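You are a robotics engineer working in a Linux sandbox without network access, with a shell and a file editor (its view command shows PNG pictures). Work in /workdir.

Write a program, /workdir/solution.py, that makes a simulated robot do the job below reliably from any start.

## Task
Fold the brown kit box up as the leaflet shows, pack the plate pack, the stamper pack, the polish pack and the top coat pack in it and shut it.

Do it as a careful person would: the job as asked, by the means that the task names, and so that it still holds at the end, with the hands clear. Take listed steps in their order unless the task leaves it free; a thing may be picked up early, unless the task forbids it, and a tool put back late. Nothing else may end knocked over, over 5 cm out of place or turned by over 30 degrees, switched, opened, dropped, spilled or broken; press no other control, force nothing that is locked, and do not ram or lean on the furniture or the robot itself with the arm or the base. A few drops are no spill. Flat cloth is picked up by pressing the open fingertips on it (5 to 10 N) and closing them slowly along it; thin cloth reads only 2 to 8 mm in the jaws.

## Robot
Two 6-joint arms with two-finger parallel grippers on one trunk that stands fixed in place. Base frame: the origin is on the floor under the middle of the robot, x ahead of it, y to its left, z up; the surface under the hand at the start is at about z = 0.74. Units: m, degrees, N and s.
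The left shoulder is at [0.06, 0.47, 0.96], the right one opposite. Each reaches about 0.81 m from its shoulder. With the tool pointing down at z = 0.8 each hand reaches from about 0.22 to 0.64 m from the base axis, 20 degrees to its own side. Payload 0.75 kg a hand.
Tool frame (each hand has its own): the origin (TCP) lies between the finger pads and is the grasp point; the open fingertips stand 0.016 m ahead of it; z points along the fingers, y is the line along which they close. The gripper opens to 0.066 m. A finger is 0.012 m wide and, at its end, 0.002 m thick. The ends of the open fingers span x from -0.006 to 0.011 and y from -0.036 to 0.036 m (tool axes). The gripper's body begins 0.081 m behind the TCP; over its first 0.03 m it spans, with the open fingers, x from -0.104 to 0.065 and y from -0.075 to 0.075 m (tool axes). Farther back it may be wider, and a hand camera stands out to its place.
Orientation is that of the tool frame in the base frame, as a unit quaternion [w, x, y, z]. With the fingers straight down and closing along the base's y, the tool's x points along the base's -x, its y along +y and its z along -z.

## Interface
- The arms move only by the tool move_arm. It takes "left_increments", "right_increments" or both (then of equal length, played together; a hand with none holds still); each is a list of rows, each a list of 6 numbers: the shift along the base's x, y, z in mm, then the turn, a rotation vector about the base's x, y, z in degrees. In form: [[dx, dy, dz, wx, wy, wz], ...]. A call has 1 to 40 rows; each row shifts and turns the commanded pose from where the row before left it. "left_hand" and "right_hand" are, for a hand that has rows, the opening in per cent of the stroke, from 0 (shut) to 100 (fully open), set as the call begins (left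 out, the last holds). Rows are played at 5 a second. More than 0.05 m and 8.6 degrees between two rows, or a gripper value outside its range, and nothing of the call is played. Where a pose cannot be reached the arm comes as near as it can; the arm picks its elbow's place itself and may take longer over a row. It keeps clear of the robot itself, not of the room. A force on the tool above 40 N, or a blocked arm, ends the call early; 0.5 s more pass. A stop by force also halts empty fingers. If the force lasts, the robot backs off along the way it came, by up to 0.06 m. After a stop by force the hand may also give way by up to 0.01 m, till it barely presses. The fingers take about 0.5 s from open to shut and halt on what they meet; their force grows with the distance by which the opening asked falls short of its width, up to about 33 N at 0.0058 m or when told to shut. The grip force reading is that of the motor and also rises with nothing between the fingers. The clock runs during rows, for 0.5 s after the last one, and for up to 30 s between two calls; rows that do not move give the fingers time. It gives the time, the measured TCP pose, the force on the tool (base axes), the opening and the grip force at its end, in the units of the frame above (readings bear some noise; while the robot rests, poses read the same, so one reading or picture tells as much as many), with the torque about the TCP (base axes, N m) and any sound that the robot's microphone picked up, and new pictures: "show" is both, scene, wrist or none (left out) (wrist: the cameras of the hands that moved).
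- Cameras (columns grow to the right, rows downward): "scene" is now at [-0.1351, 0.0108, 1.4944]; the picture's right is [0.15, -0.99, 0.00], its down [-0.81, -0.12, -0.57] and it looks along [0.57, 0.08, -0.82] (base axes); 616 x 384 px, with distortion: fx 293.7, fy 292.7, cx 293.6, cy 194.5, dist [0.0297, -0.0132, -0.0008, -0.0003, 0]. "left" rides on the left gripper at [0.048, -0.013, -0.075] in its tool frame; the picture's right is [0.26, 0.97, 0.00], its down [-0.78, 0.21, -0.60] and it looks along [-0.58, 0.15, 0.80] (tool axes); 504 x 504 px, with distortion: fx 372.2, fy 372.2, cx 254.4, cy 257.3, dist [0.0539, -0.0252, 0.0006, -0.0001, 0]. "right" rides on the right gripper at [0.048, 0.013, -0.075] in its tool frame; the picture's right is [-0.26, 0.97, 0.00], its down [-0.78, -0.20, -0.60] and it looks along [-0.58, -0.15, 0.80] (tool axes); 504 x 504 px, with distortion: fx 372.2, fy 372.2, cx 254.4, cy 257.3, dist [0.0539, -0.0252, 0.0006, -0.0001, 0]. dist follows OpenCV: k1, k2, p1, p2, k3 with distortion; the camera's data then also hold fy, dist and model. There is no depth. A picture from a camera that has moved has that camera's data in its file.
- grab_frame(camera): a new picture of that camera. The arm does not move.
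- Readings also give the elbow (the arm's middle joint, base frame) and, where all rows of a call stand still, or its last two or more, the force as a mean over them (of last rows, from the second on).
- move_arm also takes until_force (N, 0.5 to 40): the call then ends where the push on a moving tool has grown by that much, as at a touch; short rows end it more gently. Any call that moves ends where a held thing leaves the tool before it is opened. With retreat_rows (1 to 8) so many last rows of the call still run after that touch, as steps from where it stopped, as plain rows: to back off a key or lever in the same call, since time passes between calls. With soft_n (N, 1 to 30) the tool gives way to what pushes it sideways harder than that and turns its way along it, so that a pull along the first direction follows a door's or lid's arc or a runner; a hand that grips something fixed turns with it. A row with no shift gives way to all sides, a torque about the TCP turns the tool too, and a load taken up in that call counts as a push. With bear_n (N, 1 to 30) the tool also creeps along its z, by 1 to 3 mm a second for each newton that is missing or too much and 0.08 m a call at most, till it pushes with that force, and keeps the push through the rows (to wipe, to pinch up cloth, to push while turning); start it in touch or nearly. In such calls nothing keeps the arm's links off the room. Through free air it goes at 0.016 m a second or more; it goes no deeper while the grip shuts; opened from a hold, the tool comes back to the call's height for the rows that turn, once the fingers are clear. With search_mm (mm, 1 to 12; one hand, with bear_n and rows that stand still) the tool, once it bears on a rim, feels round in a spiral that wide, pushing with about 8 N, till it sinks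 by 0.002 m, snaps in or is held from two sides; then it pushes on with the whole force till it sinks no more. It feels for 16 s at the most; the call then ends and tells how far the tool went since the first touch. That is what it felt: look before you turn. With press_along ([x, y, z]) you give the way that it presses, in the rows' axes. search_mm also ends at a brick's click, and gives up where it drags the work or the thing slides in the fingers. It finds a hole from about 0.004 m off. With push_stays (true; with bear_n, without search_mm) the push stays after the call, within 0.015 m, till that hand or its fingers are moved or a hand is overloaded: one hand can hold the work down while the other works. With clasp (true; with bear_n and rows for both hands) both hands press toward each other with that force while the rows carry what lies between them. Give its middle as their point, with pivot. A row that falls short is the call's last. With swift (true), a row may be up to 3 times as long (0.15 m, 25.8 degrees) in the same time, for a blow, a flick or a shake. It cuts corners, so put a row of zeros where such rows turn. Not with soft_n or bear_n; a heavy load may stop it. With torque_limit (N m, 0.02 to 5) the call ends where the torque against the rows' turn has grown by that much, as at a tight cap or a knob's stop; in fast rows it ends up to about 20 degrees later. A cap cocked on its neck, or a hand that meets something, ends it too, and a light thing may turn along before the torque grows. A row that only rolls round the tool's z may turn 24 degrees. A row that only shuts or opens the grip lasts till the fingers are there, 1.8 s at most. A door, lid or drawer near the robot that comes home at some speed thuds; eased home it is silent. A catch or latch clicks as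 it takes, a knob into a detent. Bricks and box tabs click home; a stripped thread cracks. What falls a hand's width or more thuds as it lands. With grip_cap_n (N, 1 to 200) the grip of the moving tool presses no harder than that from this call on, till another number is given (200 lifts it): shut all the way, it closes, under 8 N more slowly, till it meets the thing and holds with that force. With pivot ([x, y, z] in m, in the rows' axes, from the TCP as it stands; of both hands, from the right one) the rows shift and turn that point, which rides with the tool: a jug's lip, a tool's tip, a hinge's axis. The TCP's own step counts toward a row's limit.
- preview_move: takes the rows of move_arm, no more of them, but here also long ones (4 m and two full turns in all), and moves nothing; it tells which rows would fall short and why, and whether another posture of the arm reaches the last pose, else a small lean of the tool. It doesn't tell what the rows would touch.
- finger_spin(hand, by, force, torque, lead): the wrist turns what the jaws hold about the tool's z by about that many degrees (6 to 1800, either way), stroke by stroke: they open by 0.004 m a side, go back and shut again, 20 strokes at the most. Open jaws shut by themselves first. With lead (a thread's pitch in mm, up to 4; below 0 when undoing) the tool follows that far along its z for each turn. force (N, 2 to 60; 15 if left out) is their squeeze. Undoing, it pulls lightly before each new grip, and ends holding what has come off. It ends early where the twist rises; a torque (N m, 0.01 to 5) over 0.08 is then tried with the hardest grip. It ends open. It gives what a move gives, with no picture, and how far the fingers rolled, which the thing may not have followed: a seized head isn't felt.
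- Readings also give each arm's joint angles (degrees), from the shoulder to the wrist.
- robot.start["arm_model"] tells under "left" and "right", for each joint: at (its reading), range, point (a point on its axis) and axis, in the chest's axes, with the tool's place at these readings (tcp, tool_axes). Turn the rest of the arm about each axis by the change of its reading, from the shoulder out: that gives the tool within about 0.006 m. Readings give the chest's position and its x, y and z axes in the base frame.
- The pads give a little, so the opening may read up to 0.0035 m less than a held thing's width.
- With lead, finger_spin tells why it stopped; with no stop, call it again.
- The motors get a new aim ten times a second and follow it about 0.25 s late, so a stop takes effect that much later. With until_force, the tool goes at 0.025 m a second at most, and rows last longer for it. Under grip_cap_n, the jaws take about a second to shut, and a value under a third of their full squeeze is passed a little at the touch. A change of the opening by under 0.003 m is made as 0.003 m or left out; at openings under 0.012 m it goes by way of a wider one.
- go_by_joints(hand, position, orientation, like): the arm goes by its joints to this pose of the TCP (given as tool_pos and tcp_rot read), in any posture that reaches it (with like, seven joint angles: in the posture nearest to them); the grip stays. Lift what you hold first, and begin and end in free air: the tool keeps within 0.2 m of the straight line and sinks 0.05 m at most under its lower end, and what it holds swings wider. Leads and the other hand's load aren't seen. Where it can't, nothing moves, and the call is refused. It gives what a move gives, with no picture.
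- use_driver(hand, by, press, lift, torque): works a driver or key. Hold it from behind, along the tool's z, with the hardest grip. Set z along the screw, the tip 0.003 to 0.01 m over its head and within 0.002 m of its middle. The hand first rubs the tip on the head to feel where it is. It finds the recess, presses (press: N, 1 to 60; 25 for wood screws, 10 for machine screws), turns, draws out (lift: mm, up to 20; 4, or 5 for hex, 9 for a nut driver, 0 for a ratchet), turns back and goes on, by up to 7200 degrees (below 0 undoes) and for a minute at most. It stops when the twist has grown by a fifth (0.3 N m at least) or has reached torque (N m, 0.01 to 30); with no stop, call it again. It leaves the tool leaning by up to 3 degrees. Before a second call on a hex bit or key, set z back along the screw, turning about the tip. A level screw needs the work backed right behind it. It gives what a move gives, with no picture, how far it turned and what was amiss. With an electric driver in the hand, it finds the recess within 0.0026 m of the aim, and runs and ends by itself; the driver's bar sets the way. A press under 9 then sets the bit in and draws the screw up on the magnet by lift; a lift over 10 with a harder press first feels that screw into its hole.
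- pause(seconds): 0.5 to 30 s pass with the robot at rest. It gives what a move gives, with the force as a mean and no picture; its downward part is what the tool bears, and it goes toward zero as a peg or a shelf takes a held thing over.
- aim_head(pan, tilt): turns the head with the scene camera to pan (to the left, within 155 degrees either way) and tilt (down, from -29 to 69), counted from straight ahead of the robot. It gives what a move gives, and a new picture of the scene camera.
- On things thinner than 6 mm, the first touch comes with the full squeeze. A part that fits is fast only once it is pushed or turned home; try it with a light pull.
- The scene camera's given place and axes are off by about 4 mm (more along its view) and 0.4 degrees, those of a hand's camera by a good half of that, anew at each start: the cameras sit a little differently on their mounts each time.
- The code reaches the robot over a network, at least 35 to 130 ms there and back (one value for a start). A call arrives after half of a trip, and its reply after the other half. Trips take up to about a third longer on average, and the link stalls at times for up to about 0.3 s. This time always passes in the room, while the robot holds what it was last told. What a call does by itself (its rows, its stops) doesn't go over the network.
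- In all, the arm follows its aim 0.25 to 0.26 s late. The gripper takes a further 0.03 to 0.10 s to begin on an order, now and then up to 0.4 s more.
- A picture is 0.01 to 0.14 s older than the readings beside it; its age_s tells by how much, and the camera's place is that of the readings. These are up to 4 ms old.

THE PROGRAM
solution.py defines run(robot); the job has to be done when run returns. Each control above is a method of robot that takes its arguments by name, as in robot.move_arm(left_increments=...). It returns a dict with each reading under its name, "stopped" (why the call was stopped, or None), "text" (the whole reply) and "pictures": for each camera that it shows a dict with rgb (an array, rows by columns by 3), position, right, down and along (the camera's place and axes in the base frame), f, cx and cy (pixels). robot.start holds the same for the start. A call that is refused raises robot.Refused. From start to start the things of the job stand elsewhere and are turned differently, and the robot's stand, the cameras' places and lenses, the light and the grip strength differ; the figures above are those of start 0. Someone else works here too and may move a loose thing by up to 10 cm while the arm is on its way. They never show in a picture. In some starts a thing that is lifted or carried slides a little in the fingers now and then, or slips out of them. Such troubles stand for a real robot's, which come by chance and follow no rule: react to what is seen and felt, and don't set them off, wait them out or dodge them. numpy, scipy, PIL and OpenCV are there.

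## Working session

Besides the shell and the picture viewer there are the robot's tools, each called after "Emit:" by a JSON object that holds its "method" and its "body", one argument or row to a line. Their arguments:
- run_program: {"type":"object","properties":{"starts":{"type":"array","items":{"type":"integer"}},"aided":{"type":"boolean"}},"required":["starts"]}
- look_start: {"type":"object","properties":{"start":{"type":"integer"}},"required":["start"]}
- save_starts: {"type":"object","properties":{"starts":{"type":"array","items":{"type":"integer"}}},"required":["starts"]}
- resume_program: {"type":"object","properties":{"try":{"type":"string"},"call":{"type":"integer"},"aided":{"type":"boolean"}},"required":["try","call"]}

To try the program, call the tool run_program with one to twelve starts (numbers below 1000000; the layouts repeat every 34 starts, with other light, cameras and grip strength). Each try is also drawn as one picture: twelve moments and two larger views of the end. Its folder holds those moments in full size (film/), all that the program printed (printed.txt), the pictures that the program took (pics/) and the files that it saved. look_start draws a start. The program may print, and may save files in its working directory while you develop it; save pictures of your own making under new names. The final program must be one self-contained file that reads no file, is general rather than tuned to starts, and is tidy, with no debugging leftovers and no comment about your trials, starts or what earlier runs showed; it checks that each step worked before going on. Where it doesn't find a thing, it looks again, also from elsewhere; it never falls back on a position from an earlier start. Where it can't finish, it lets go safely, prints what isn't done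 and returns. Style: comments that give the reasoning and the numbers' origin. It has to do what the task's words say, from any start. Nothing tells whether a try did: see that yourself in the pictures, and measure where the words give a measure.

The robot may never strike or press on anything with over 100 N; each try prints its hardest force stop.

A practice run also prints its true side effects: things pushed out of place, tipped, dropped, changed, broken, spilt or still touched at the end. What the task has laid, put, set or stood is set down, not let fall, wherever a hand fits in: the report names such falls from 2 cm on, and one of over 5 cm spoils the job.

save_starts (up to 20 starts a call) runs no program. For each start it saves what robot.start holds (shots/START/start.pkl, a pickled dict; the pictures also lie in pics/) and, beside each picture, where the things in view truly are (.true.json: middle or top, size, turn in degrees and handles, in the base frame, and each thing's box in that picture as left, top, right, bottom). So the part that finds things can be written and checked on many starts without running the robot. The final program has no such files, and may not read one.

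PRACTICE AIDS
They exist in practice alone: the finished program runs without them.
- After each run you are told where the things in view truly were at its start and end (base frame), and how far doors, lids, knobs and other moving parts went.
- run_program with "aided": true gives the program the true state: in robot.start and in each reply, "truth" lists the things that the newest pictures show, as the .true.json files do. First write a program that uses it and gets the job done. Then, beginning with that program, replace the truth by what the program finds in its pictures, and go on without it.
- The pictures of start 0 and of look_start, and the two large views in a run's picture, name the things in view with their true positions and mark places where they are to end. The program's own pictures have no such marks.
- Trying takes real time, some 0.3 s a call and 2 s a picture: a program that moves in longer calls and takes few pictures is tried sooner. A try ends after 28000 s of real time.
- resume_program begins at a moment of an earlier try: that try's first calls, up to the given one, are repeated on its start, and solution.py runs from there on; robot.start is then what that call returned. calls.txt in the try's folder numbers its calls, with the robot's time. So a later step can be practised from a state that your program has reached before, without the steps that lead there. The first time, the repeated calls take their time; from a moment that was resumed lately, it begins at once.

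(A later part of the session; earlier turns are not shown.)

```bash
cd /workdir; ls -lt --time-style=full-iso runs/*/out.txt | head -4; ls runs | tail -4; for d in $(ls runs | tail -4); do echo == $d; grep -v found runs/$d/out.txt | cut -c1-190; tail -2 runs/$d/printed.txt; done; awk 'NR%12==0' /tmp/load.txt
```

```text
-rw-r--r-- 1 agent agent 2661 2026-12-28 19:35:51.783723262 +0000 runs/056_start18/out.txt
-rw-r--r-- 1 agent agent 2361 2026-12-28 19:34:01.963728194 +0000 runs/056_start15/out.txt
-rw-r--r-- 1 agent agent 2418 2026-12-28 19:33:57.611728389 +0000 runs/056_start3/out.txt
-rw-r--r-- 1 agent agent 2240 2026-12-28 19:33:54.267728539 +0000 runs/056_start20/out.txt
056_start15
056_start18
056_start20
056_start3
== 056_start15
17 32s edge 0.232  | 420 82 -13 / 408 76 -13
   pry -7.4,2.8 -4.9,2.7 -3.5,2.9 -0.2,2.9 -0.0,3.0 -0.1,2.9 -0.0,3.1 -0.0,3.1 0.0,3.3 -0.1,3.8 -0.2,4.3 0.0,4.3
   pry -0.6,3.1 0.3,3.9 0.2,4.2
   pry 4.0,22.9
66 94s far side True TRUE 24.1
   pry -2.3,2.0 -2.1,2.1 -2.2,2.2 -2.0,2.3 -2.0,2.3 -1.9,2.3 -1.8,2.4 -1.7,2.8 -1.1,3.1 -1.0,3.3 -0.9,3.4 -0.7,3.7 -0.7,4.3
   pry -1.2,2.9 -0.9,2.4 -0.9,2.4 -0.8,2.4 -0.7,2.4 -0.4,2.3 -0.0,2.3 0.1,2.2 0.5,2.3 0.8,2.5 1.0,3.0
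   pry 29.6,29.4
125 160s near side True TRUE -0.0
   pry -0.5,2.1 -0.4,2.1 -0.2,2.0 -0.3,2.0 -0.2,2.0 0.1,2.0 0.2,2.1 0.2,2.1 0.3,2.1 0.3,2.3 0.3,2.6 0.3,2.8 0.3,3.0 0.4,3.9
   pry 0.2,2.7 0.3,2.7
   pry 3.4,16.9
154 187s near side True TRUE 0.1
   pry -0.5,2.1 -0.4,2.2 -0.4,2.3 -0.3,2.4 -0.3,2.5 -0.3,2.5 -0.3,2.8 -0.2,2.9 -0.2,3.5 -0.2,3.6 -0.0,4.2
   pry -0.3,2.7 -0.1,2.6
   pry 2.1,17.3
180 213s near side True TRUE 18.2
   pry -5.9,-0.7 -0.3,-0.5 0.1,-0.3 0.2,-0.3 0.4,-0.2 0.5,-0.1 0.4,-0.1 0.5,0.2 0.7,1.4
   pry -0.7,0.0 1.0,0.0 1.2,0.0
   pry 4.6,17.8
228 274s front True TRUE 8.5
   pry -0.4,0.5 -0.1,0.8 -0.0,0.9 -0.0,1.5
   pry 0.0,0.2 0.1,0.2
   pry 3.1,17.2
247 293s front True TRUE 8.2
   pry -0.8,0.2 -0.6,0.2 -0.4,0.3 -0.3,0.6 -0.2,1.3 -0.2,1.6 -0.2,2.3
   pry -0.1,0.2 0.3,0.2
   pry 4.9,18.3
269 315s front True TRUE 11.8
   pry -0.7,1.6 -0.7,1.6 -0.7,1.6 -0.6,1.7 -0.6,1.6 -0.6,1.6 -0.4,1.8 -0.4,1.7 -0.1,1.8 -0.0,1.9 -0.1,1.8 -0.0,2.1 -0.0,2.8 0.0,3.3
   pry 0.5,1.8 0.6,1.9 0.8,2.2
   pry 3.1,16.2
316 369s near wing True TRUE 20.7
   pry -0.0,2.1 0.2,2.3 0.2,2.5 0.5,2.4 0.5,2.8 0.6,3.2 0.2,4.0
   pry -0.5,1.9 0.1,2.3
   pry 4.2,19.0
360 426s far wing True TRUE 23.9
   pry -0.4,0.4 -0.1,0.4 -0.0,0.4 0.2,0.3 0.1,0.4 0.2,0.7 0.3,1.0 0.8,2.3
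   pry -0.3,-0.1 0.2,0.0 0.1,-0.1 0.0,-0.0 -0.0,0.0 -0.1,0.5
   pry 6.5,21.6
390 458s flap True TRUE 33.4
== 056_start18
17 33s edge 0.252  | 445 107 -16 / 438 108 -17
   pry -3.4,2.6 -1.7,2.5 -1.6,2.4 -1.6,2.7 -1.5,3.0 -1.3,3.2 -1.2,3.8 -1.3,5.1
   pry -2.7,2.6 -1.6,2.7 -1.6,2.7
   pry 8.9,23.0
69 102s far side True TRUE 3.8
   pry -3.4,2.3 -0.5,2.6 -0.4,2.8 -0.4,2.9 -0.3,3.0 -0.3,3.2 -0.3,3.4 -0.2,3.5 -0.3,3.7 -0.3,3.9 -0.2,4.1
   pry -1.3,2.4 0.6,3.2 0.7,4.9
   pry 6.9,22.0
96 127s far side True TRUE 29.5
   pry -1.7,2.0 -1.4,2.1 -1.4,2.2 -1.4,2.3 -1.3,2.6 -1.2,2.8 -1.2,2.9 -1.2,3.1 -1.3,3.2 -1.0,3.3 -1.1,3.4 -0.9,3.9
   pry -0.9,3.0 -0.6,2.7
   pry 2.0,18.6
147 188s near side True TRUE 18.8
   pry -1.3,-0.7 -1.0,-0.3 -0.8,0.0 -0.6,0.1 -0.5,0.2 -0.4,0.3 -0.4,2.0
   pry -0.0,-0.3 0.2,-0.2
   pry 3.0,17.3
189 243s front True TRUE 8.4
   pry -1.6,0.2 -1.5,0.3 -1.3,0.5 -1.1,0.7 -1.0,1.0 -0.6,2.1
   pry -0.8,0.1 -0.6,0.2
   pry 3.3,17.4
210 264s front True TRUE 11.3
   pry -1.6,-0.1 -1.5,-0.1 -1.7,0.1 -1.6,0.4 -1.5,1.4 -1.5,2.5
   pry -1.6,-0.2 -1.4,-0.0 -1.4,0.1 -1.2,0.0 -1.2,0.2 -1.2,0.1 -0.9,0.6
   pry 14.1,25.8
237 291s front True TRUE 12.7
   pry -0.0,1.6 -0.0,1.4 0.0,1.4 0.0,1.4 0.0,1.4 0.0,1.6 0.0,1.4 0.1,1.5 0.1,1.5 0.1,1.5 0.1,1.7 0.2,2.1 0.3,1.7 0.3,1.9 0.4,2.1 0.3,2.5 0.4,3.0 0.6,4.1
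   pry 0.2,1.6 0.3,1.6 0.4,1.7 0.4,1.8
   pry 1.8,14.4
296 358s near wing True TRUE 18.3
   pry -4.1,1.9 -1.5,2.4 -1.5,2.6 -1.5,2.8 3.5,5.2 10.4,4.9
   pry -2.3,2.4 -1.8,4.4
   pry 17.4,17.2
344 423s far wing True TRUE 0.1
   pry -1.6,1.8 -1.4,2.0 -1.4,2.2 -1.3,2.6 -1.3,2.8 -1.3,2.9 -1.3,2.9 -1.3,3.0 -1.3,3.2 -1.5,4.5
   pry -3.5,2.2 -1.8,2.3 -1.4,2.5
   pry 2.9,20.1
373 453s far wing True TRUE 25.4
   pry -1.4,0.3 -1.0,0.4 -0.9,0.5 -0.6,0.2 -0.3,0.6 0.7,0.5 0.8,0.6 0.9,0.6 0.9,0.6 8.0,4.5 14.2,4.7
   pry -3.2,-0.1 0.5,-0.0 1.0,0.1
   pry 11.7,20.6
404 486s flap True TRUE 0.9
   pry -0.8,0.2 -0.8,0.4 -0.5,0.5 -0.5,0.5 -0.5,0.6 -0.5,0.8 -0.4,1.3 0.0,2.1
   pry -2.8,-0.1 -0.5,0.1 -0.3,0.3
   pry 8.0,18.0
429 512s flap True TRUE 3.3
   pry -0.6,-0.2 -0.4,-0.1 -0.4,0.1 -0.5,0.4 -0.2,2.1
   pry -3.0,0.0 0.1,0.4 0.3,0.5
   pry 5.8,17.6
450 533s flap True TRUE 28.9
== 056_start20
17 33s edge 0.252  | 468 -135 16 / 464 -134 16
    landed left 3.3
    landed left 2.9
   pry -3.6,2.7 -0.6,2.8 -0.6,2.8 -0.4,2.9 -0.4,3.0 -0.5,3.2 -0.4,3.8 -0.3,4.1 -0.6,4.5
   pry -1.0,3.0 -0.6,3.2
   pry 2.9,21.4
65 98s far side True TRUE 22.6
   pry -1.5,2.4 -1.3,2.4 -1.2,2.4 -1.2,2.4 -1.2,2.5 -1.2,2.5 -1.1,2.3 -0.9,2.3 -0.8,2.4 -0.5,2.5 -0.5,3.2 -0.1,3.5 -0.2,4.9
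   pry -0.6,2.7 -0.6,2.3 -0.5,2.2 -0.3,2.2 0.3,2.4 0.4,2.4 1.0,2.4 1.4,2.4 2.1,2.6 2.5,2.6 2.8,2.5 3.1,3.2
   pry 35.1,29.1
131 175s near side True TRUE 0.5
   pry -0.4,2.5 -0.3,2.3 -0.3,2.4 0.1,2.3 0.3,2.4 0.4,2.4 0.6,2.2 0.8,2.3 0.8,2.4 0.9,2.7 1.1,2.8 1.3,3.0 1.3,4.3
   pry 1.0,2.5 1.3,3.0
   pry 24.0,22.1
159 202s near side True TRUE 1.0
   pry -1.2,3.1 -0.9,3.0 -0.9,3.1 -0.9,3.1 -0.9,3.3 -0.9,3.4 -0.9,3.5 -0.8,3.5 -0.8,3.7 -0.7,3.8
   pry -1.3,2.9 -1.1,3.0
   pry 1.3,20.1
185 229s near side True TRUE 20.8
   pry -3.5,-0.2 0.9,-0.0 1.1,-0.0 1.2,-0.0 1.2,0.3 1.5,0.2 1.5,0.3 1.6,0.4 1.7,0.8 1.8,0.9 1.9,1.1 1.9,2.1
   pry 2.4,0.1 2.8,-0.1 2.6,0.1 2.8,0.1 2.9,0.2
   pry 9.5,21.8
231 285s front True TRUE 13.8
   pry -0.9,2.5 -0.7,2.7 -0.7,2.8 -0.7,2.9 -0.9,3.3 -0.9,3.3 -1.0,3.4
   pry -1.5,1.8 -1.2,1.9 -1.2,1.9 -1.2,1.8 -1.0,2.0 -1.0,1.9 -1.0,1.9 -1.1,2.4
   pry 5.4,23.6
277 340s near wing True TRUE 32.3
   pry -0.8,1.7 -0.5,2.8 -0.2,3.0 -0.5,3.1 5.1,3.5 12.0,4.0
   pry -1.0,1.9 7.7,3.4 15.6,4.3
   pry 33.2,22.4
326 407s far wing True TRUE 0.1
   pry -0.7,1.9 -0.2,2.4 -0.0,2.9 -0.3,3.3
   pry -3.4,1.7 -0.9,2.3 -0.5,3.0
   pry 2.9,19.5
348 431s far wing True TRUE 24.8
   pry 0.3,0.1 0.5,0.3 0.7,0.4 0.7,0.6 0.6,0.7 0.5,0.8 0.3,1.3
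   pry -1.7,-0.1 0.2,0.0 0.2,-0.0 0.3,0.0 0.2,-0.0 0.1,0.1
   pry 5.1,20.3
377 462s flap True TRUE 29.2
== 056_start3
17 32s edge 0.256  | 426 55 -17 / 416 59 -17
    landed left 3.4
    landed right 3.3
   pry -6.6,2.7 0.2,3.0 0.5,3.4 0.5,3.8 0.6,4.2 2.7,4.8 9.1,4.7 17.2,4.8
   pry -5.8,2.9 0.3,3.0 0.4,3.2
   pry 18.4,19.8
68 99s far side True TRUE -0.0
   pry -7.0,2.6 0.6,2.7 0.9,2.6 0.9,2.7 0.8,2.8 1.1,3.3 1.1,3.8 1.0,5.3
   pry -0.8,2.6 0.5,2.7 0.7,2.8
   pry 5.0,22.2
92 121s far side True TRUE 23.8
   pry -2.1,2.5 -2.0,2.7 -1.9,2.5 -1.9,2.5 -2.0,2.6 -2.0,2.7 -1.8,3.4 -1.7,3.8 -1.7,3.9 -1.7,4.4
   pry -2.0,2.1 -1.9,2.2 -1.7,2.3 -1.6,2.3 -1.7,2.2 -1.6,2.3 -1.5,2.3 -1.1,2.1 -0.5,2.1 0.0,2.1 0.5,2.1 0.9,2.0 1.6,2.2 2.0,2.3 2.7,2.4 3.0,3.3
   pry 16.9,29.1
154 188s near side True TRUE 37.4
   pry -1.0,-0.2 0.1,-0.1 0.2,0.0 0.3,0.0 0.4,0.1 0.4,0.3 0.4,0.4 0.4,0.8 0.6,0.9 0.8,1.2 0.8,2.4
   pry 0.9,0.2 1.4,0.2
   pry 7.7,17.8
203 247s front True TRUE 9.9
   pry -0.3,0.3 0.0,0.7 0.1,1.2 0.3,2.2
   pry 0.2,0.2 0.6,0.3
   pry 3.6,16.4
223 267s front True TRUE 7.9
   pry -0.1,0.3 -0.3,1.1 -0.1,1.1 -0.1,2.1
   pry -0.1,0.2 0.1,0.4
   pry 6.9,19.3
244 289s front True TRUE 10.0
    landed left -2.9
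   pry -1.9,-1.0 -1.8,-0.8 -1.7,-0.8 -1.8,-0.8 -1.9,-0.7 -1.9,-0.4 -1.9,-0.2 -1.8,-0.3 -1.7,-0.2 -1.7,-0.0 -1.7,0.9
    landed left -2.7
   pry -1.0,-0.7 -0.8,-0.6
   pry 2.1,14.2
292 342s near wing True TRUE 21.3
   pry -1.9,1.8 -0.7,1.9 -0.6,2.1 -0.6,2.2 -0.6,3.1 -0.3,3.8 -0.6,4.5
   pry -1.2,2.0 -0.8,4.0
   pry 17.8,17.7
340 404s far wing True TRUE -0.0
   pry -0.3,2.4 -0.3,2.6 -0.3,2.6 -0.3,2.6 -0.2,2.8 -0.2,3.1 0.0,3.3 -0.1,4.4
   pry -0.7,2.1 -0.4,2.6
   pry 2.8,18.9
364 428s far wing True TRUE 23.9
   pry -1.8,-0.8 -1.5,-0.7 -1.5,-0.7 -1.4,-0.5 -1.4,-0.4 -1.3,0.5 -1.1,1.0 -1.2,2.0
   pry -3.3,-0.4 -1.7,-0.3 -1.6,-0.2 -1.2,0.0 -1.4,0.1 -1.7,-0.4 -1.7,-0.4 -1.6,-0.0 -1.7,0.9
   pry 5.1,22.3
397 461s flap True TRUE 31.8
19:24:27 0.24 4
19:26:27 0.14 4
19:28:28 0.14 4
19:30:28 0.03 4
19:32:28 0.08 4
19:34:29 0.22 4
```

```bash
cd /workdir
echo near side 20 fail; awk '$1>=100 && $1<=129' runs/056_start20/trace.txt | sed 's/ r \[.*//; s/ f\[[^]]*\]//; s/gap.*//' | cut -c1-100; echo far wing 3 fail;  awk '$1>=320 && $1<=338' runs/056_start3/trace.txt | sed 's/.* r \[/[/; s/ f\[[^]]*\]//; s/gap.*//' | cut -c1-100
```

```text
near side 20 fail
100 147.9 l [298.3 -86.5 742.4] g[-5.5 -0.6 -1.8] p[2.2 0.1 0. ] F[-4.3, 0.6, -3.6] 
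101 148.7 l [298.5 -86.3 742.4] g[-5.7 -0.8 -1. ] p[2.2 0.1 0. ] F[1.7, -11.5, -4.4] 
102 149.5 l [298.6 -86.2 742.4] g[-5.8 -0.8 -0.1] p[2.2 0.1 0. ] F[4.1, -14.9, -5.1] 
103 150.3 l [298.5 -86.2 742.4] g[-5.7 -0.9  0.6] p[2.2 0.1 0. ] F[-0.5, -7.7, -3.4] 
104 151.2 l [298.5 -86.2 742.5] g[-5.7 -0.8  1.4] p[2.2 0.1 0. ] F[3.2, -14.4, -6.7] 
105 152.0 l [298.5 -86.1 742.5] g[-5.7 -0.9  2.1] p[2.2 0.1 0. ] F[-1.1, -8.8, -4.4] 
106 152.8 l [298.6 -86.1 742.3] g[-5.8 -1.   3.1] p[2.2 0.1 0. ] F[1.8, -11.3, -6.2] 
107 153.6 l [298.8 -85.7 742.3] g[-6.  -1.4  4. ] p[2.2 0.1 0. ] F[-0.2, -7.9, -5.6] 
108 154.4 l [298.9 -85.5 742.4] g[-6.1 -1.6  4.6] p[2.2 0.1 0. ] F[-0.3, -9.2, -5.6] 
109 155.2 l [299.2 -85.2 742.5] g[-6.4 -1.8  5.3] p[2.2 0.1 0. ] F[3.5, -16.6, -7.1] 
110 156.1 l [299.1 -85.1 743.2] g[-6.3 -1.9  5.4] p[2.2 0.1 0. ] F[3.3, -15.7, -8.1] 
111 156.9 l [299.6 -84.6 743.5] g[-6.8 -2.5  5.9] p[2.2 0.1 0. ] F[2.6, -15.5, -7.2] 
112 157.7 l [299.5 -84.4 744.9] g[-6.7 -2.6  5.3] p[2.2 0.1 0. ] F[2.1, -14.7, -7.7] 
113 159.2 l [299.1 -84.4 746.5] g[-6.3 -2.7  5.2] p[-0.5 -0.  -0. ] F[6.6, -11.6, -5.8] 
114 160.2 l [294.4 -84.1 742.6] g[-0.7 -3.   3.4] p[0. 0. 0.] F[6.9, -13.1, -6.1] 
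115 161.8 l [295.3 -85.2 746.4] g[-1.6 -1.8 -0.4] p[0. 0. 0.] F[-0.3, 5.5, 4.6] 
116 163.0 l [295.5 -86.3 742.6] g[-1.8 -0.8 -4.5] p[0. 0. 0.] F[-7.5, 19.5, 10.2] 
117 163.8 l [299.1 -86.4 742.7] g[-5.4 -0.5 -2. ] p[2.5 0.2 0. ] F[1.7, -11.0, -5.0] 
118 164.7 l [299.1 -86.1 742.3] g[-5.4 -0.9 -1.7] p[2.5 0.2 0. ] F[-3.6, -3.3, -3.8] 
119 165.5 l [299.3 -85.9 742.2] g[-5.5 -1.1 -0.8] p[2.5 0.2 0. ] F[0.9, -12.6, -5.7] 
120 166.3 l [299.5 -85.6 742.2] g[-5.7 -1.4  0.1] p[2.5 0.2 0. ] F[-1.2, -8.8, -5.4] 
121 167.1 l [300.  -85.2 742.4] g[-6.2 -1.7  0.7] p[2.5 0.2 0. ] F[0.6, -11.2, -6.2] 
122 167.9 l [300.1 -84.8 742.4] g[-6.3 -2.1  1.4] p[2.5 0.2 0. ] F[-2.2, -8.4, -5.6] 
123 168.8 l [300.7 -84.4 742.4] g[-6.9 -2.6  2.2] p[2.5 0.2 0. ] F[1.2, -14.4, -6.2] 
124 169.6 l [301.  -84.1 742.4] g[-7.3 -2.9  3.1] p[2.5 0.2 0. ] F[1.5, -15.3, -6.1] 
125 170.4 l [301.7 -83.3 742.6] g[-7.9 -3.6  3.7] p[2.5 0.2 0. ] F[1.3, -16.3, -7.4] 
126 171.2 l [302.1 -82.9 742.6] g[-8.3 -4.   4.5] p[2.5 0.2 0. ] F[1.2, -15.1, -6.8] 
127 172.1 l [302.3 -82.6 742.5] g[-8.6 -4.3  5.3] p[2.5 0.2 0. ] F[1.2, -15.1, -6.9] 
128 172.9 l [302.7 -82.4 743.2] g[-8.9 -4.5  5.4] p[2.5 0.2 0. ] F[1.1, -15.6, -7.5] 
129 174.9 l [334.2 -74.5 769.1] g[-37.  -12.2  -1.4] p[2.5 0.2 0. ] F[6.8, -11.6, -6.1] 
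far wing 3 fail
[ 487.  -158.6  788.8] g[ 1.1 -2.   1.2] p[0. 0. 0.] F[0.6, 1.7, 3.3] 
[ 488.  -159.   789.2] g[ 0.1 -1.6  0.8] p[0. 0. 0.] F[1.7, 1.3, 3.9] 
[ 487.8 -158.8  789. ] g[ 0.2 -1.4  1.1] p[0. 0. 0.] F[1.4, 1.5, 4.2] 
[ 489.7 -161.6  746.7] g[-1.1 -0.2 -0.7] p[0. 0. 0.] F[1.9, 0.8, 4.7] 
[ 490.1 -161.6  742. ] g[-1.5 -0.2 -3.9] p[0. 0. 0.] F[-5.9, -5.1, 8.2] 
[ 484.3 -154.8  741.8] g[ 4.4 -7.  -1.6] p[-2.2  0.2  0. ] F[8.3, 4.9, -4.6] 
[ 483.2 -153.8  741.9] g[ 5.5 -8.  -1.7] p[-2.2  0.2  0. ] F[5.0, 0.5, -5.8] 
[ 483.  -153.8  742.1] g[ 5.7 -8.  -1.9] p[-2.2  0.2  0. ] F[5.0, 0.7, -5.1] 
[ 483.  -153.8  742.2] g[ 5.6 -8.  -1.2] p[-2.2  0.2  0. ] F[9.6, 2.2, -6.3] 
[ 483.  -153.9  743.1] g[ 5.6 -7.9 -1.3] p[-2.2  0.2  0. ] F[9.5, 2.3, -7.9] 
[ 482.8 -153.7  743.8] g[ 5.9 -8.2 -1.2] p[-2.2  0.2  0. ] F[8.9, 1.6, -6.1] 
[ 483.  -153.9  744.5] g[ 5.7 -7.9 -1.1] p[-2.2  0.2  0. ] F[9.3, 2.4, -7.1] 
[ 483.2 -154.6  746.6] g[ 5.4 -7.2 -1.7] p[ 0.5 -0.1 -0. ] F[10.2, 6.1, -6.1] 
[ 489.6 -162.5  747. ] g[-1.3  0.7 -1. ] p[0. 0. 0.] F[-10.9, -5.7, 3.8] 
[ 489.6 -163.3  741.7] g[-1.4  1.5 -3.6] p[0. 0. 0.] F[-12.4, -9.5, 9.3] 
[ 483.3 -157.9  742. ] g[ 5.  -3.8 -2. ] p[-2.5  0.3  0. ] F[-4.0, -3.2, -2.5] 
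[ 483.  -156.8  744. ] g[ 5.3 -4.9 -4. ] p[-2.5  0.3  0. ] F[-1.8, -4.4, -2.5] 
[ 465.2 -148.   757.7] g[ 19.6 -13.4   1.3] p[-2.5  0.3  0. ] F[-1.7, -0.7, -6.3] 
```

```bash
cd /workdir; wc -l src/*; cat b.sh o.sh
```

```text
    90 src/1kin.py
   198 src/2mot.py
    78 src/3box.py
   275 src/4see.py
   234 src/5hand.py
   264 src/6fold.py
     0 src/7pack.py
    52 src/8truth.py
    10 src/9a.py
     6 src/9b.py
    21 src/9c.py
    38 src/9d.py
    43 src/e1.py
    46 src/e2.py
    52 src/e3.py
    53 src/e4.py
    21 src/e5.py
    32 src/kin0.py
    85 src/mot0.py
   170 src/old6fold.py
    82 src/old8truth.py
    67 src/vis0.py
  1917 total
# sh b.sh main.py [state.pkl]
cat src/1kin.py src/2mot.py src/3box.py src/4see.py src/5hand.py src/6fold.py src/7pack.py src/8truth.py $1 > solution.py
if [ -n "$2" ]; then python3 -c "
import pickle,base64,zlib,sys
b=open('$2','rb').read(); print('BLOB=',base64.b64encode(zlib.compress(b)),file=open('solution.py','a')); print('resume at call',pickle.loads(b)['calls'])"; fi
python3 -m py_compile solution.py
n=$(ls runs | tail -1 | cut -c1-3); for d in runs/${n}_*; do echo "== $d"; tail -${1:-200} $d/out.txt; tail -3 $d/printed.txt | cut -c1-200; done
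```

```bash
cd /workdir; cat src/1kin.py src/2mot.py
```

```text
import copy
import re

import cv2
import numpy as np
from scipy.linalg import block_diag
from scipy.ndimage import map_coordinates
from scipy.spatial import ConvexHull
from scipy.spatial.transform import Rotation

rad, deg, norm = np.radians, np.degrees, np.linalg.norm
U, V, Z = np.eye(3)
TABLE = 0.74
SIDE = {'left': 1.0, 'right': -1.0}


def turn(vector):
    return Rotation.from_rotvec(vector).as_matrix()


def turn_between(start, end):
    return Rotation.from_matrix(end @ start.T).as_rotvec()


def unit(vector):
    return np.asarray(vector, float) / norm(vector)


def frame(along, camera_side):
    """Tool axes with the fingers along one direction and the camera toward another."""
    z = unit(along)
    x = unit(camera_side - z * (camera_side @ z))
    return np.c_[x, np.cross(z, x), z]


# ---------------------------------------------------------------- arm geometry
# Link lengths and joint ranges are those of robot.start['arm_model'].
UPPER_ARM = np.array([0.05955, 0, 0.3])
FOREARM, WRIST_TO_TCP = 0.3, 0.1998
LINK_TO_TOOL = turn(V * np.pi / 2)
# The joints' ranges less a margin, which also keeps off the stretched elbow
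# and the straight wrist, where the robot's own solver would leave our path.
LOWEST, HIGHEST = rad([-170, -100, 24, -170, 10, -172]), rad([170, 68, 175, 170, 124, 172])


def shoulder(side):
    return np.array([0.06, 0.47 * side, 0.96])


def chain(side, q):
    """TCP place and axes, and each joint's place and axis."""
    waist = turn(Z * -side * q[0])
    upper = waist @ turn(V * q[1])
    fore = upper @ turn(V * (q[2] - np.pi / 2))
    rolled = fore @ turn(U * -side * q[3])
    bent = rolled @ turn(V * q[4])
    top = shoulder(side)
    elbow = top + upper @ UPPER_ARM
    wrist = elbow + fore[:, 0] * FOREARM
    axes = [-side * Z, waist[:, 1], waist[:, 1], -side * fore[:, 0], rolled[:, 1], -side * bent[:, 0]]
    return (wrist + bent[:, 0] * WRIST_TO_TCP, bent @ turn(U * -side * q[5]) @ LINK_TO_TOOL,
            np.array([top, top, elbow, wrist, wrist, wrist]), np.array(axes))


def forward(side, q):
    return chain(side, q)[:2]


def jacobian(side, q, spot=np.zeros(3)):
    """Turn (rows 0-2) and shift (rows 3-5) of a spot on the tool for each joint."""
    place, axes, points, lines = chain(side, q)
    return np.vstack([lines.T, np.cross(lines, place + axes @ spot - points).T])


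def inverse(side, place, axes):
    """Joint angles with the elbow up and the wrist bent down; None if out of reach."""
    to_wrist = place - axes[:, 2] * WRIST_TO_TCP - shoulder(side)
    span, upper = norm(to_wrist), norm(UPPER_ARM)
    if not 0.1 < span < upper + FOREARM:
        return None
    crank = np.arctan2(UPPER_ARM[0], UPPER_ARM[2])
    heading = np.arctan2(to_wrist[1], to_wrist[0])
    lean = (np.arctan2(norm(to_wrist[:2]), to_wrist[2]) - crank
            - np.arccos((upper ** 2 + span ** 2 - FOREARM ** 2) / (2 * upper * span)))
    bend = np.pi + crank - np.arccos((upper ** 2 + FOREARM ** 2 - span ** 2) / (2 * upper * FOREARM))
    rest = (turn(Z * heading) @ turn(V * (lean + bend - np.pi / 2))).T @ axes @ LINK_TO_TOOL.T
    return np.array([-side * heading, lean, bend, -side * np.arctan2(rest[1, 0], -rest[2, 0]),
                     np.arccos(np.clip(rest[0, 0], -1, 1)), -side * np.arctan2(rest[0, 1], rest[0, 2])])


# ---------------------------------------------------------------- motion
# The joints are springs (N m/rad, from torque readings against deflection)
# with a dead band of friction, and they hang below their command.
STIFFNESS = np.array([43, 265, 227, 10.4, 37.1, 10.4])
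DEAD_BAND = rad([0.22, 0.72, 0.48, 0, 0, 0])
STROKE = 0.066
FINGERTIP = np.array([0.0025, 0, 0.016])
ROW_TIME, ROW_SHIFT, ROW_TURN, ROWS_A_CALL = 0.2, 0.048, rad(8.4), 40


class Stuck(Exception):
    """The job cannot go on."""


class Hand:
    """One arm. Its joints truly stand at their readings plus `offset`."""

    def __init__(self, name, reply):
        self.name, self.side = name, SIDE[name]
        self.offset = np.zeros(6)
        self.shift = np.zeros(3)        # of the arm's base
        self.mount = np.zeros(3)        # of its camera, in tool axes
        self.sag = np.zeros(6)          # what the joints hang by beyond `hanging`
        self.heading = np.zeros(6)      # which side of its dead band each joint is on
        self.push, self.give = np.zeros(3), np.zeros(6)
        self.spot = FINGERTIP           # the point of the tool that paths are given for
        self.read(reply)
        self.goal = self.q.copy()
        self.order = self.q - self.hanging(self.q)
        # At the start the command stands a centimetre above the tool, straight down.
        self.command = (np.array(reply[name + '_tool_pos']) + 0.01 * Z, frame(-Z, -U))

    def read(self, reply):
        """The joint readings are rounded; the finer tool pose sharpens them."""
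        rounded = rad(np.delete(reply[self.name + '_joint angles'], 2))
        axes = Rotation.from_quat(np.roll(reply[self.name + '_tcp_rot'], -1)).as_matrix()
        place, seen = forward(self.side, rounded)
        noise = np.repeat([0.002, 0.0001], 3)
        error = np.r_[turn_between(seen, axes), reply[self.name + '_tool_pos'] - place] / noise
        slope = jacobian(self.side, rounded) / noise[:, None]
        self.q = rounded + np.linalg.solve(slope.T @ slope + np.eye(6) / 0.0006 ** 2, slope.T @ error)
        self.gap = reply[self.name + '_finger_gap']

    def hanging(self, q):
        """The shoulder gives by 2.4 degrees for each metre that the wrist stands out, the elbow by 0.3."""
        reach = norm((chain(self.side, q)[2][3] - shoulder(self.side))[:2])
        return self.sag + rad([0, 2.4 * reach, 0.3, 0, 0, 0])

    def restart(self):
        """After a call that fell short, the robot's command stands where the arm is."""
        self.goal, self.push = self.q.copy(), np.zeros(3)
        self.order = self.q - self.hanging(self.q)
        self.command = forward(self.side, self.order)

    def pose(self, q=None):
        place, axes = forward(self.side, (self.q if q is None else q) + self.offset)
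        return place + self.shift + axes @ self.spot, axes

    def joints_for(self, place, axes):
        q = inverse(self.side, place - self.shift - axes @ self.spot, axes)
        if q is None or np.any(q - self.offset < LOWEST) or np.any(q - self.offset > HIGHEST):
            return None
        return q - self.offset

    def give_way(self, waist=False):
        """Let the soft joints stay as they are bent, so that across the fingers the spot exerts just the push."""
        bent = self.q - self.goal
        self.give = np.array([bent[0] if waist else self.give[0], 0, 0, bent[3], bent[4], 0])

    def command_for(self, q, push):
        """The pose to order so that the joints come to q and the spot exerts `push`."""
        self.heading = np.clip(self.heading + (q - self.goal) / rad(0.08), -1, 1)
        self.goal = q
        load = jacobian(self.side, q + self.offset, self.spot)[3:].T @ push / STIFFNESS
        self.order = q + DEAD_BAND * self.heading - self.hanging(q) + load + self.give
        return forward(self.side, self.order)


def rows_between(start, end, shift, angle):
    return max(1, int(np.ceil(max(norm(end[0] - start[0]) / shift, norm(turn_between(start[1], end[1])) / angle))))


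def between(start, end, share):
    return start[0] + (end[0] - start[0]) * share, turn(turn_between(start[1], end[1]) * share) @ start[1]


class Rig:
    """Both arms, moved along paths of true poses."""

    def __init__(self, robot):
        self.robot = robot
        self.hands = {name: Hand(name, robot.start) for name in SIDE}
        self.calls = 0
        self.clicks = 0

    def take(self, reply):
        self.calls += 1
        self.reply = reply
        self.clicks += reply['text'].count('click')
        for hand in self.hands.values():
            hand.read(reply)
        log_reply(self, reply)
        return reply

    def picture(self, camera):
        self.calls += 1
        reply = self.robot.grab_frame(camera=camera)
        log_truth(reply)
        return reply['pictures'][camera]

    def wait(self, seconds):
        while seconds > 0:
            self.take(self.robot.pause(seconds=float(np.clip(seconds, 0.5, 30))))
            seconds -= 30

    def send(self, orders, options):
        """Turn commanded poses into rows and play them."""
        while orders:
            rows = {hand.name + '_increments': [] for hand in orders[0]}
            for order in orders[:ROWS_A_CALL]:
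                for hand, aim in order.items():
                    rows[hand.name + '_increments'].append(list(np.r_[(aim[0] - hand.command[0]) * 1000,
                                                                      deg(turn_between(hand.command[1], aim[1]))]))
                    hand.command = aim
            reply, done = self.take(self.robot.move_arm(**rows, **options)), ROWS_A_CALL
            if reply['stopped'] and 'left the tool' in reply['stopped']:
                # Card that lay against both fingers counts as held, and may well leave one of them.
                print(reply['text'])
                done = int(re.search(r'row (\d+)', reply['stopped']).group(1))
                for hand, aim in orders[done - 1].items():
                    self.reorder(hand, aim)
            elif reply['stopped'] or 'out of reach' in reply['text']:
                for hand in orders[0]:
                    hand.restart()
                raise Stuck('the arm fell short: %s' % (reply['stopped'] or 'out of reach'))
            orders = orders[done:]

    def reorder(self, hand, aim):
        """After a stop the robot's command is unknown; this sets it outright."""
        self.take(self.robot.go_by_joints(hand=hand.name, position=list(aim[0]), like=list(self.reply[hand.name + '_joint angles']),
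                                          orientation=list(np.roll(Rotation.from_matrix(aim[1]).as_quat(), 1))))
        print(self.reply['text'])
        hand.command = aim

    def play(self, tracks, push=None, opening=None, rest=1, free=True, ramp=3, **options):
        """Play one list of joint angles for each hand, all of one length."""
        before = {hand: (hand.goal, hand.push) for hand in tracks}
        for hand in tracks:
            hand.push = np.array((push or {}).get(hand, np.zeros(3)), float)
            hand.give = hand.give * hand.push.any()
        count, orders = len(next(iter(tracks.values()))), [{hand: hand.command for hand in tracks}]
        for i in range(count):
            share, last = min(1, (i + 1) / min(count, ramp)), orders[-1]
            aims = {hand: hand.command_for(track[i], before[hand][1] * (1 - share) + hand.push * share)
                    for hand, track in tracks.items()}
            parts = max(rows_between(last[hand], aim, ROW_SHIFT, ROW_TURN) for hand, aim in aims.items())
            orders += [{hand: between(last[hand], aim, (k + 1) / parts) for hand, aim in aims.items()}
                       for k in range(parts)]
        for hand, gap in (opening or {}).items():
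            options[hand.name + '_hand'] = float(np.clip(100 * gap / STROKE, 0, 100))
        self.send(orders[1:] + orders[-1:] * rest, options)
        if free:
            for hand in tracks:
                moved = np.ptp([before[hand][0], *tracks[hand]], axis=0) > DEAD_BAND * 0.7
                hand.sag = hand.sag + 0.6 * moved * (hand.q - hand.goal)

    def move(self, paths, speed=0.1, spin=35, **options):
        """Straight lines through each hand's list of poses, the hands in step."""
        last = {hand: hand.pose(hand.goal) for hand in paths}
        tracks = {hand: [] for hand in paths}
        for i in range(max(map(len, paths.values()))):
            aims = {hand: path[min(i, len(path) - 1)] for hand, path in paths.items()}
            count = max(rows_between(last[hand], aim, speed * ROW_TIME, rad(spin) * ROW_TIME)
                        for hand, aim in aims.items())
            for hand, aim in aims.items():
                tracks[hand] += [hand.joints_for(*between(last[hand], aim, (k + 1) / count)) for k in range(count)]
                if any(q is None for q in tracks[hand]):
                    raise Stuck('the %s hand cannot reach %s' % (hand.name, aim[0].round(3)))
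            last = aims
        self.play(tracks, **options)

    def swing(self, aims, **options):
        """Through free air by the joints, which cannot run into a joint's stop."""
        ends = {hand: hand.joints_for(*aim) for hand, aim in aims.items()}
        for hand, end in ends.items():
            if end is None:
                raise Stuck('the %s hand cannot reach %s' % (hand.name, aims[hand][0].round(3)))
        count = max(max(rows_between(hand.pose(hand.goal), aims[hand], 0.035, rad(7)),
                        int(np.abs(end - hand.goal).max() / rad(7.5))) for hand, end in ends.items())
        self.play({hand: np.linspace(hand.goal, end, count + 1)[1:] for hand, end in ends.items()}, **options)

    def settle(self, hand, pose, within=0.002, **options):
        """Go to a pose in free air. The joints' friction lets a miss be mended only by coming again."""
        self.move({hand: [pose]}, **options)
        for _ in range(2):
            if norm(hand.pose()[0] - pose[0]) > within:
                self.move({hand: [(pose[0] + 0.008 * Z, pose[1]), pose]}, speed=0.03)
```

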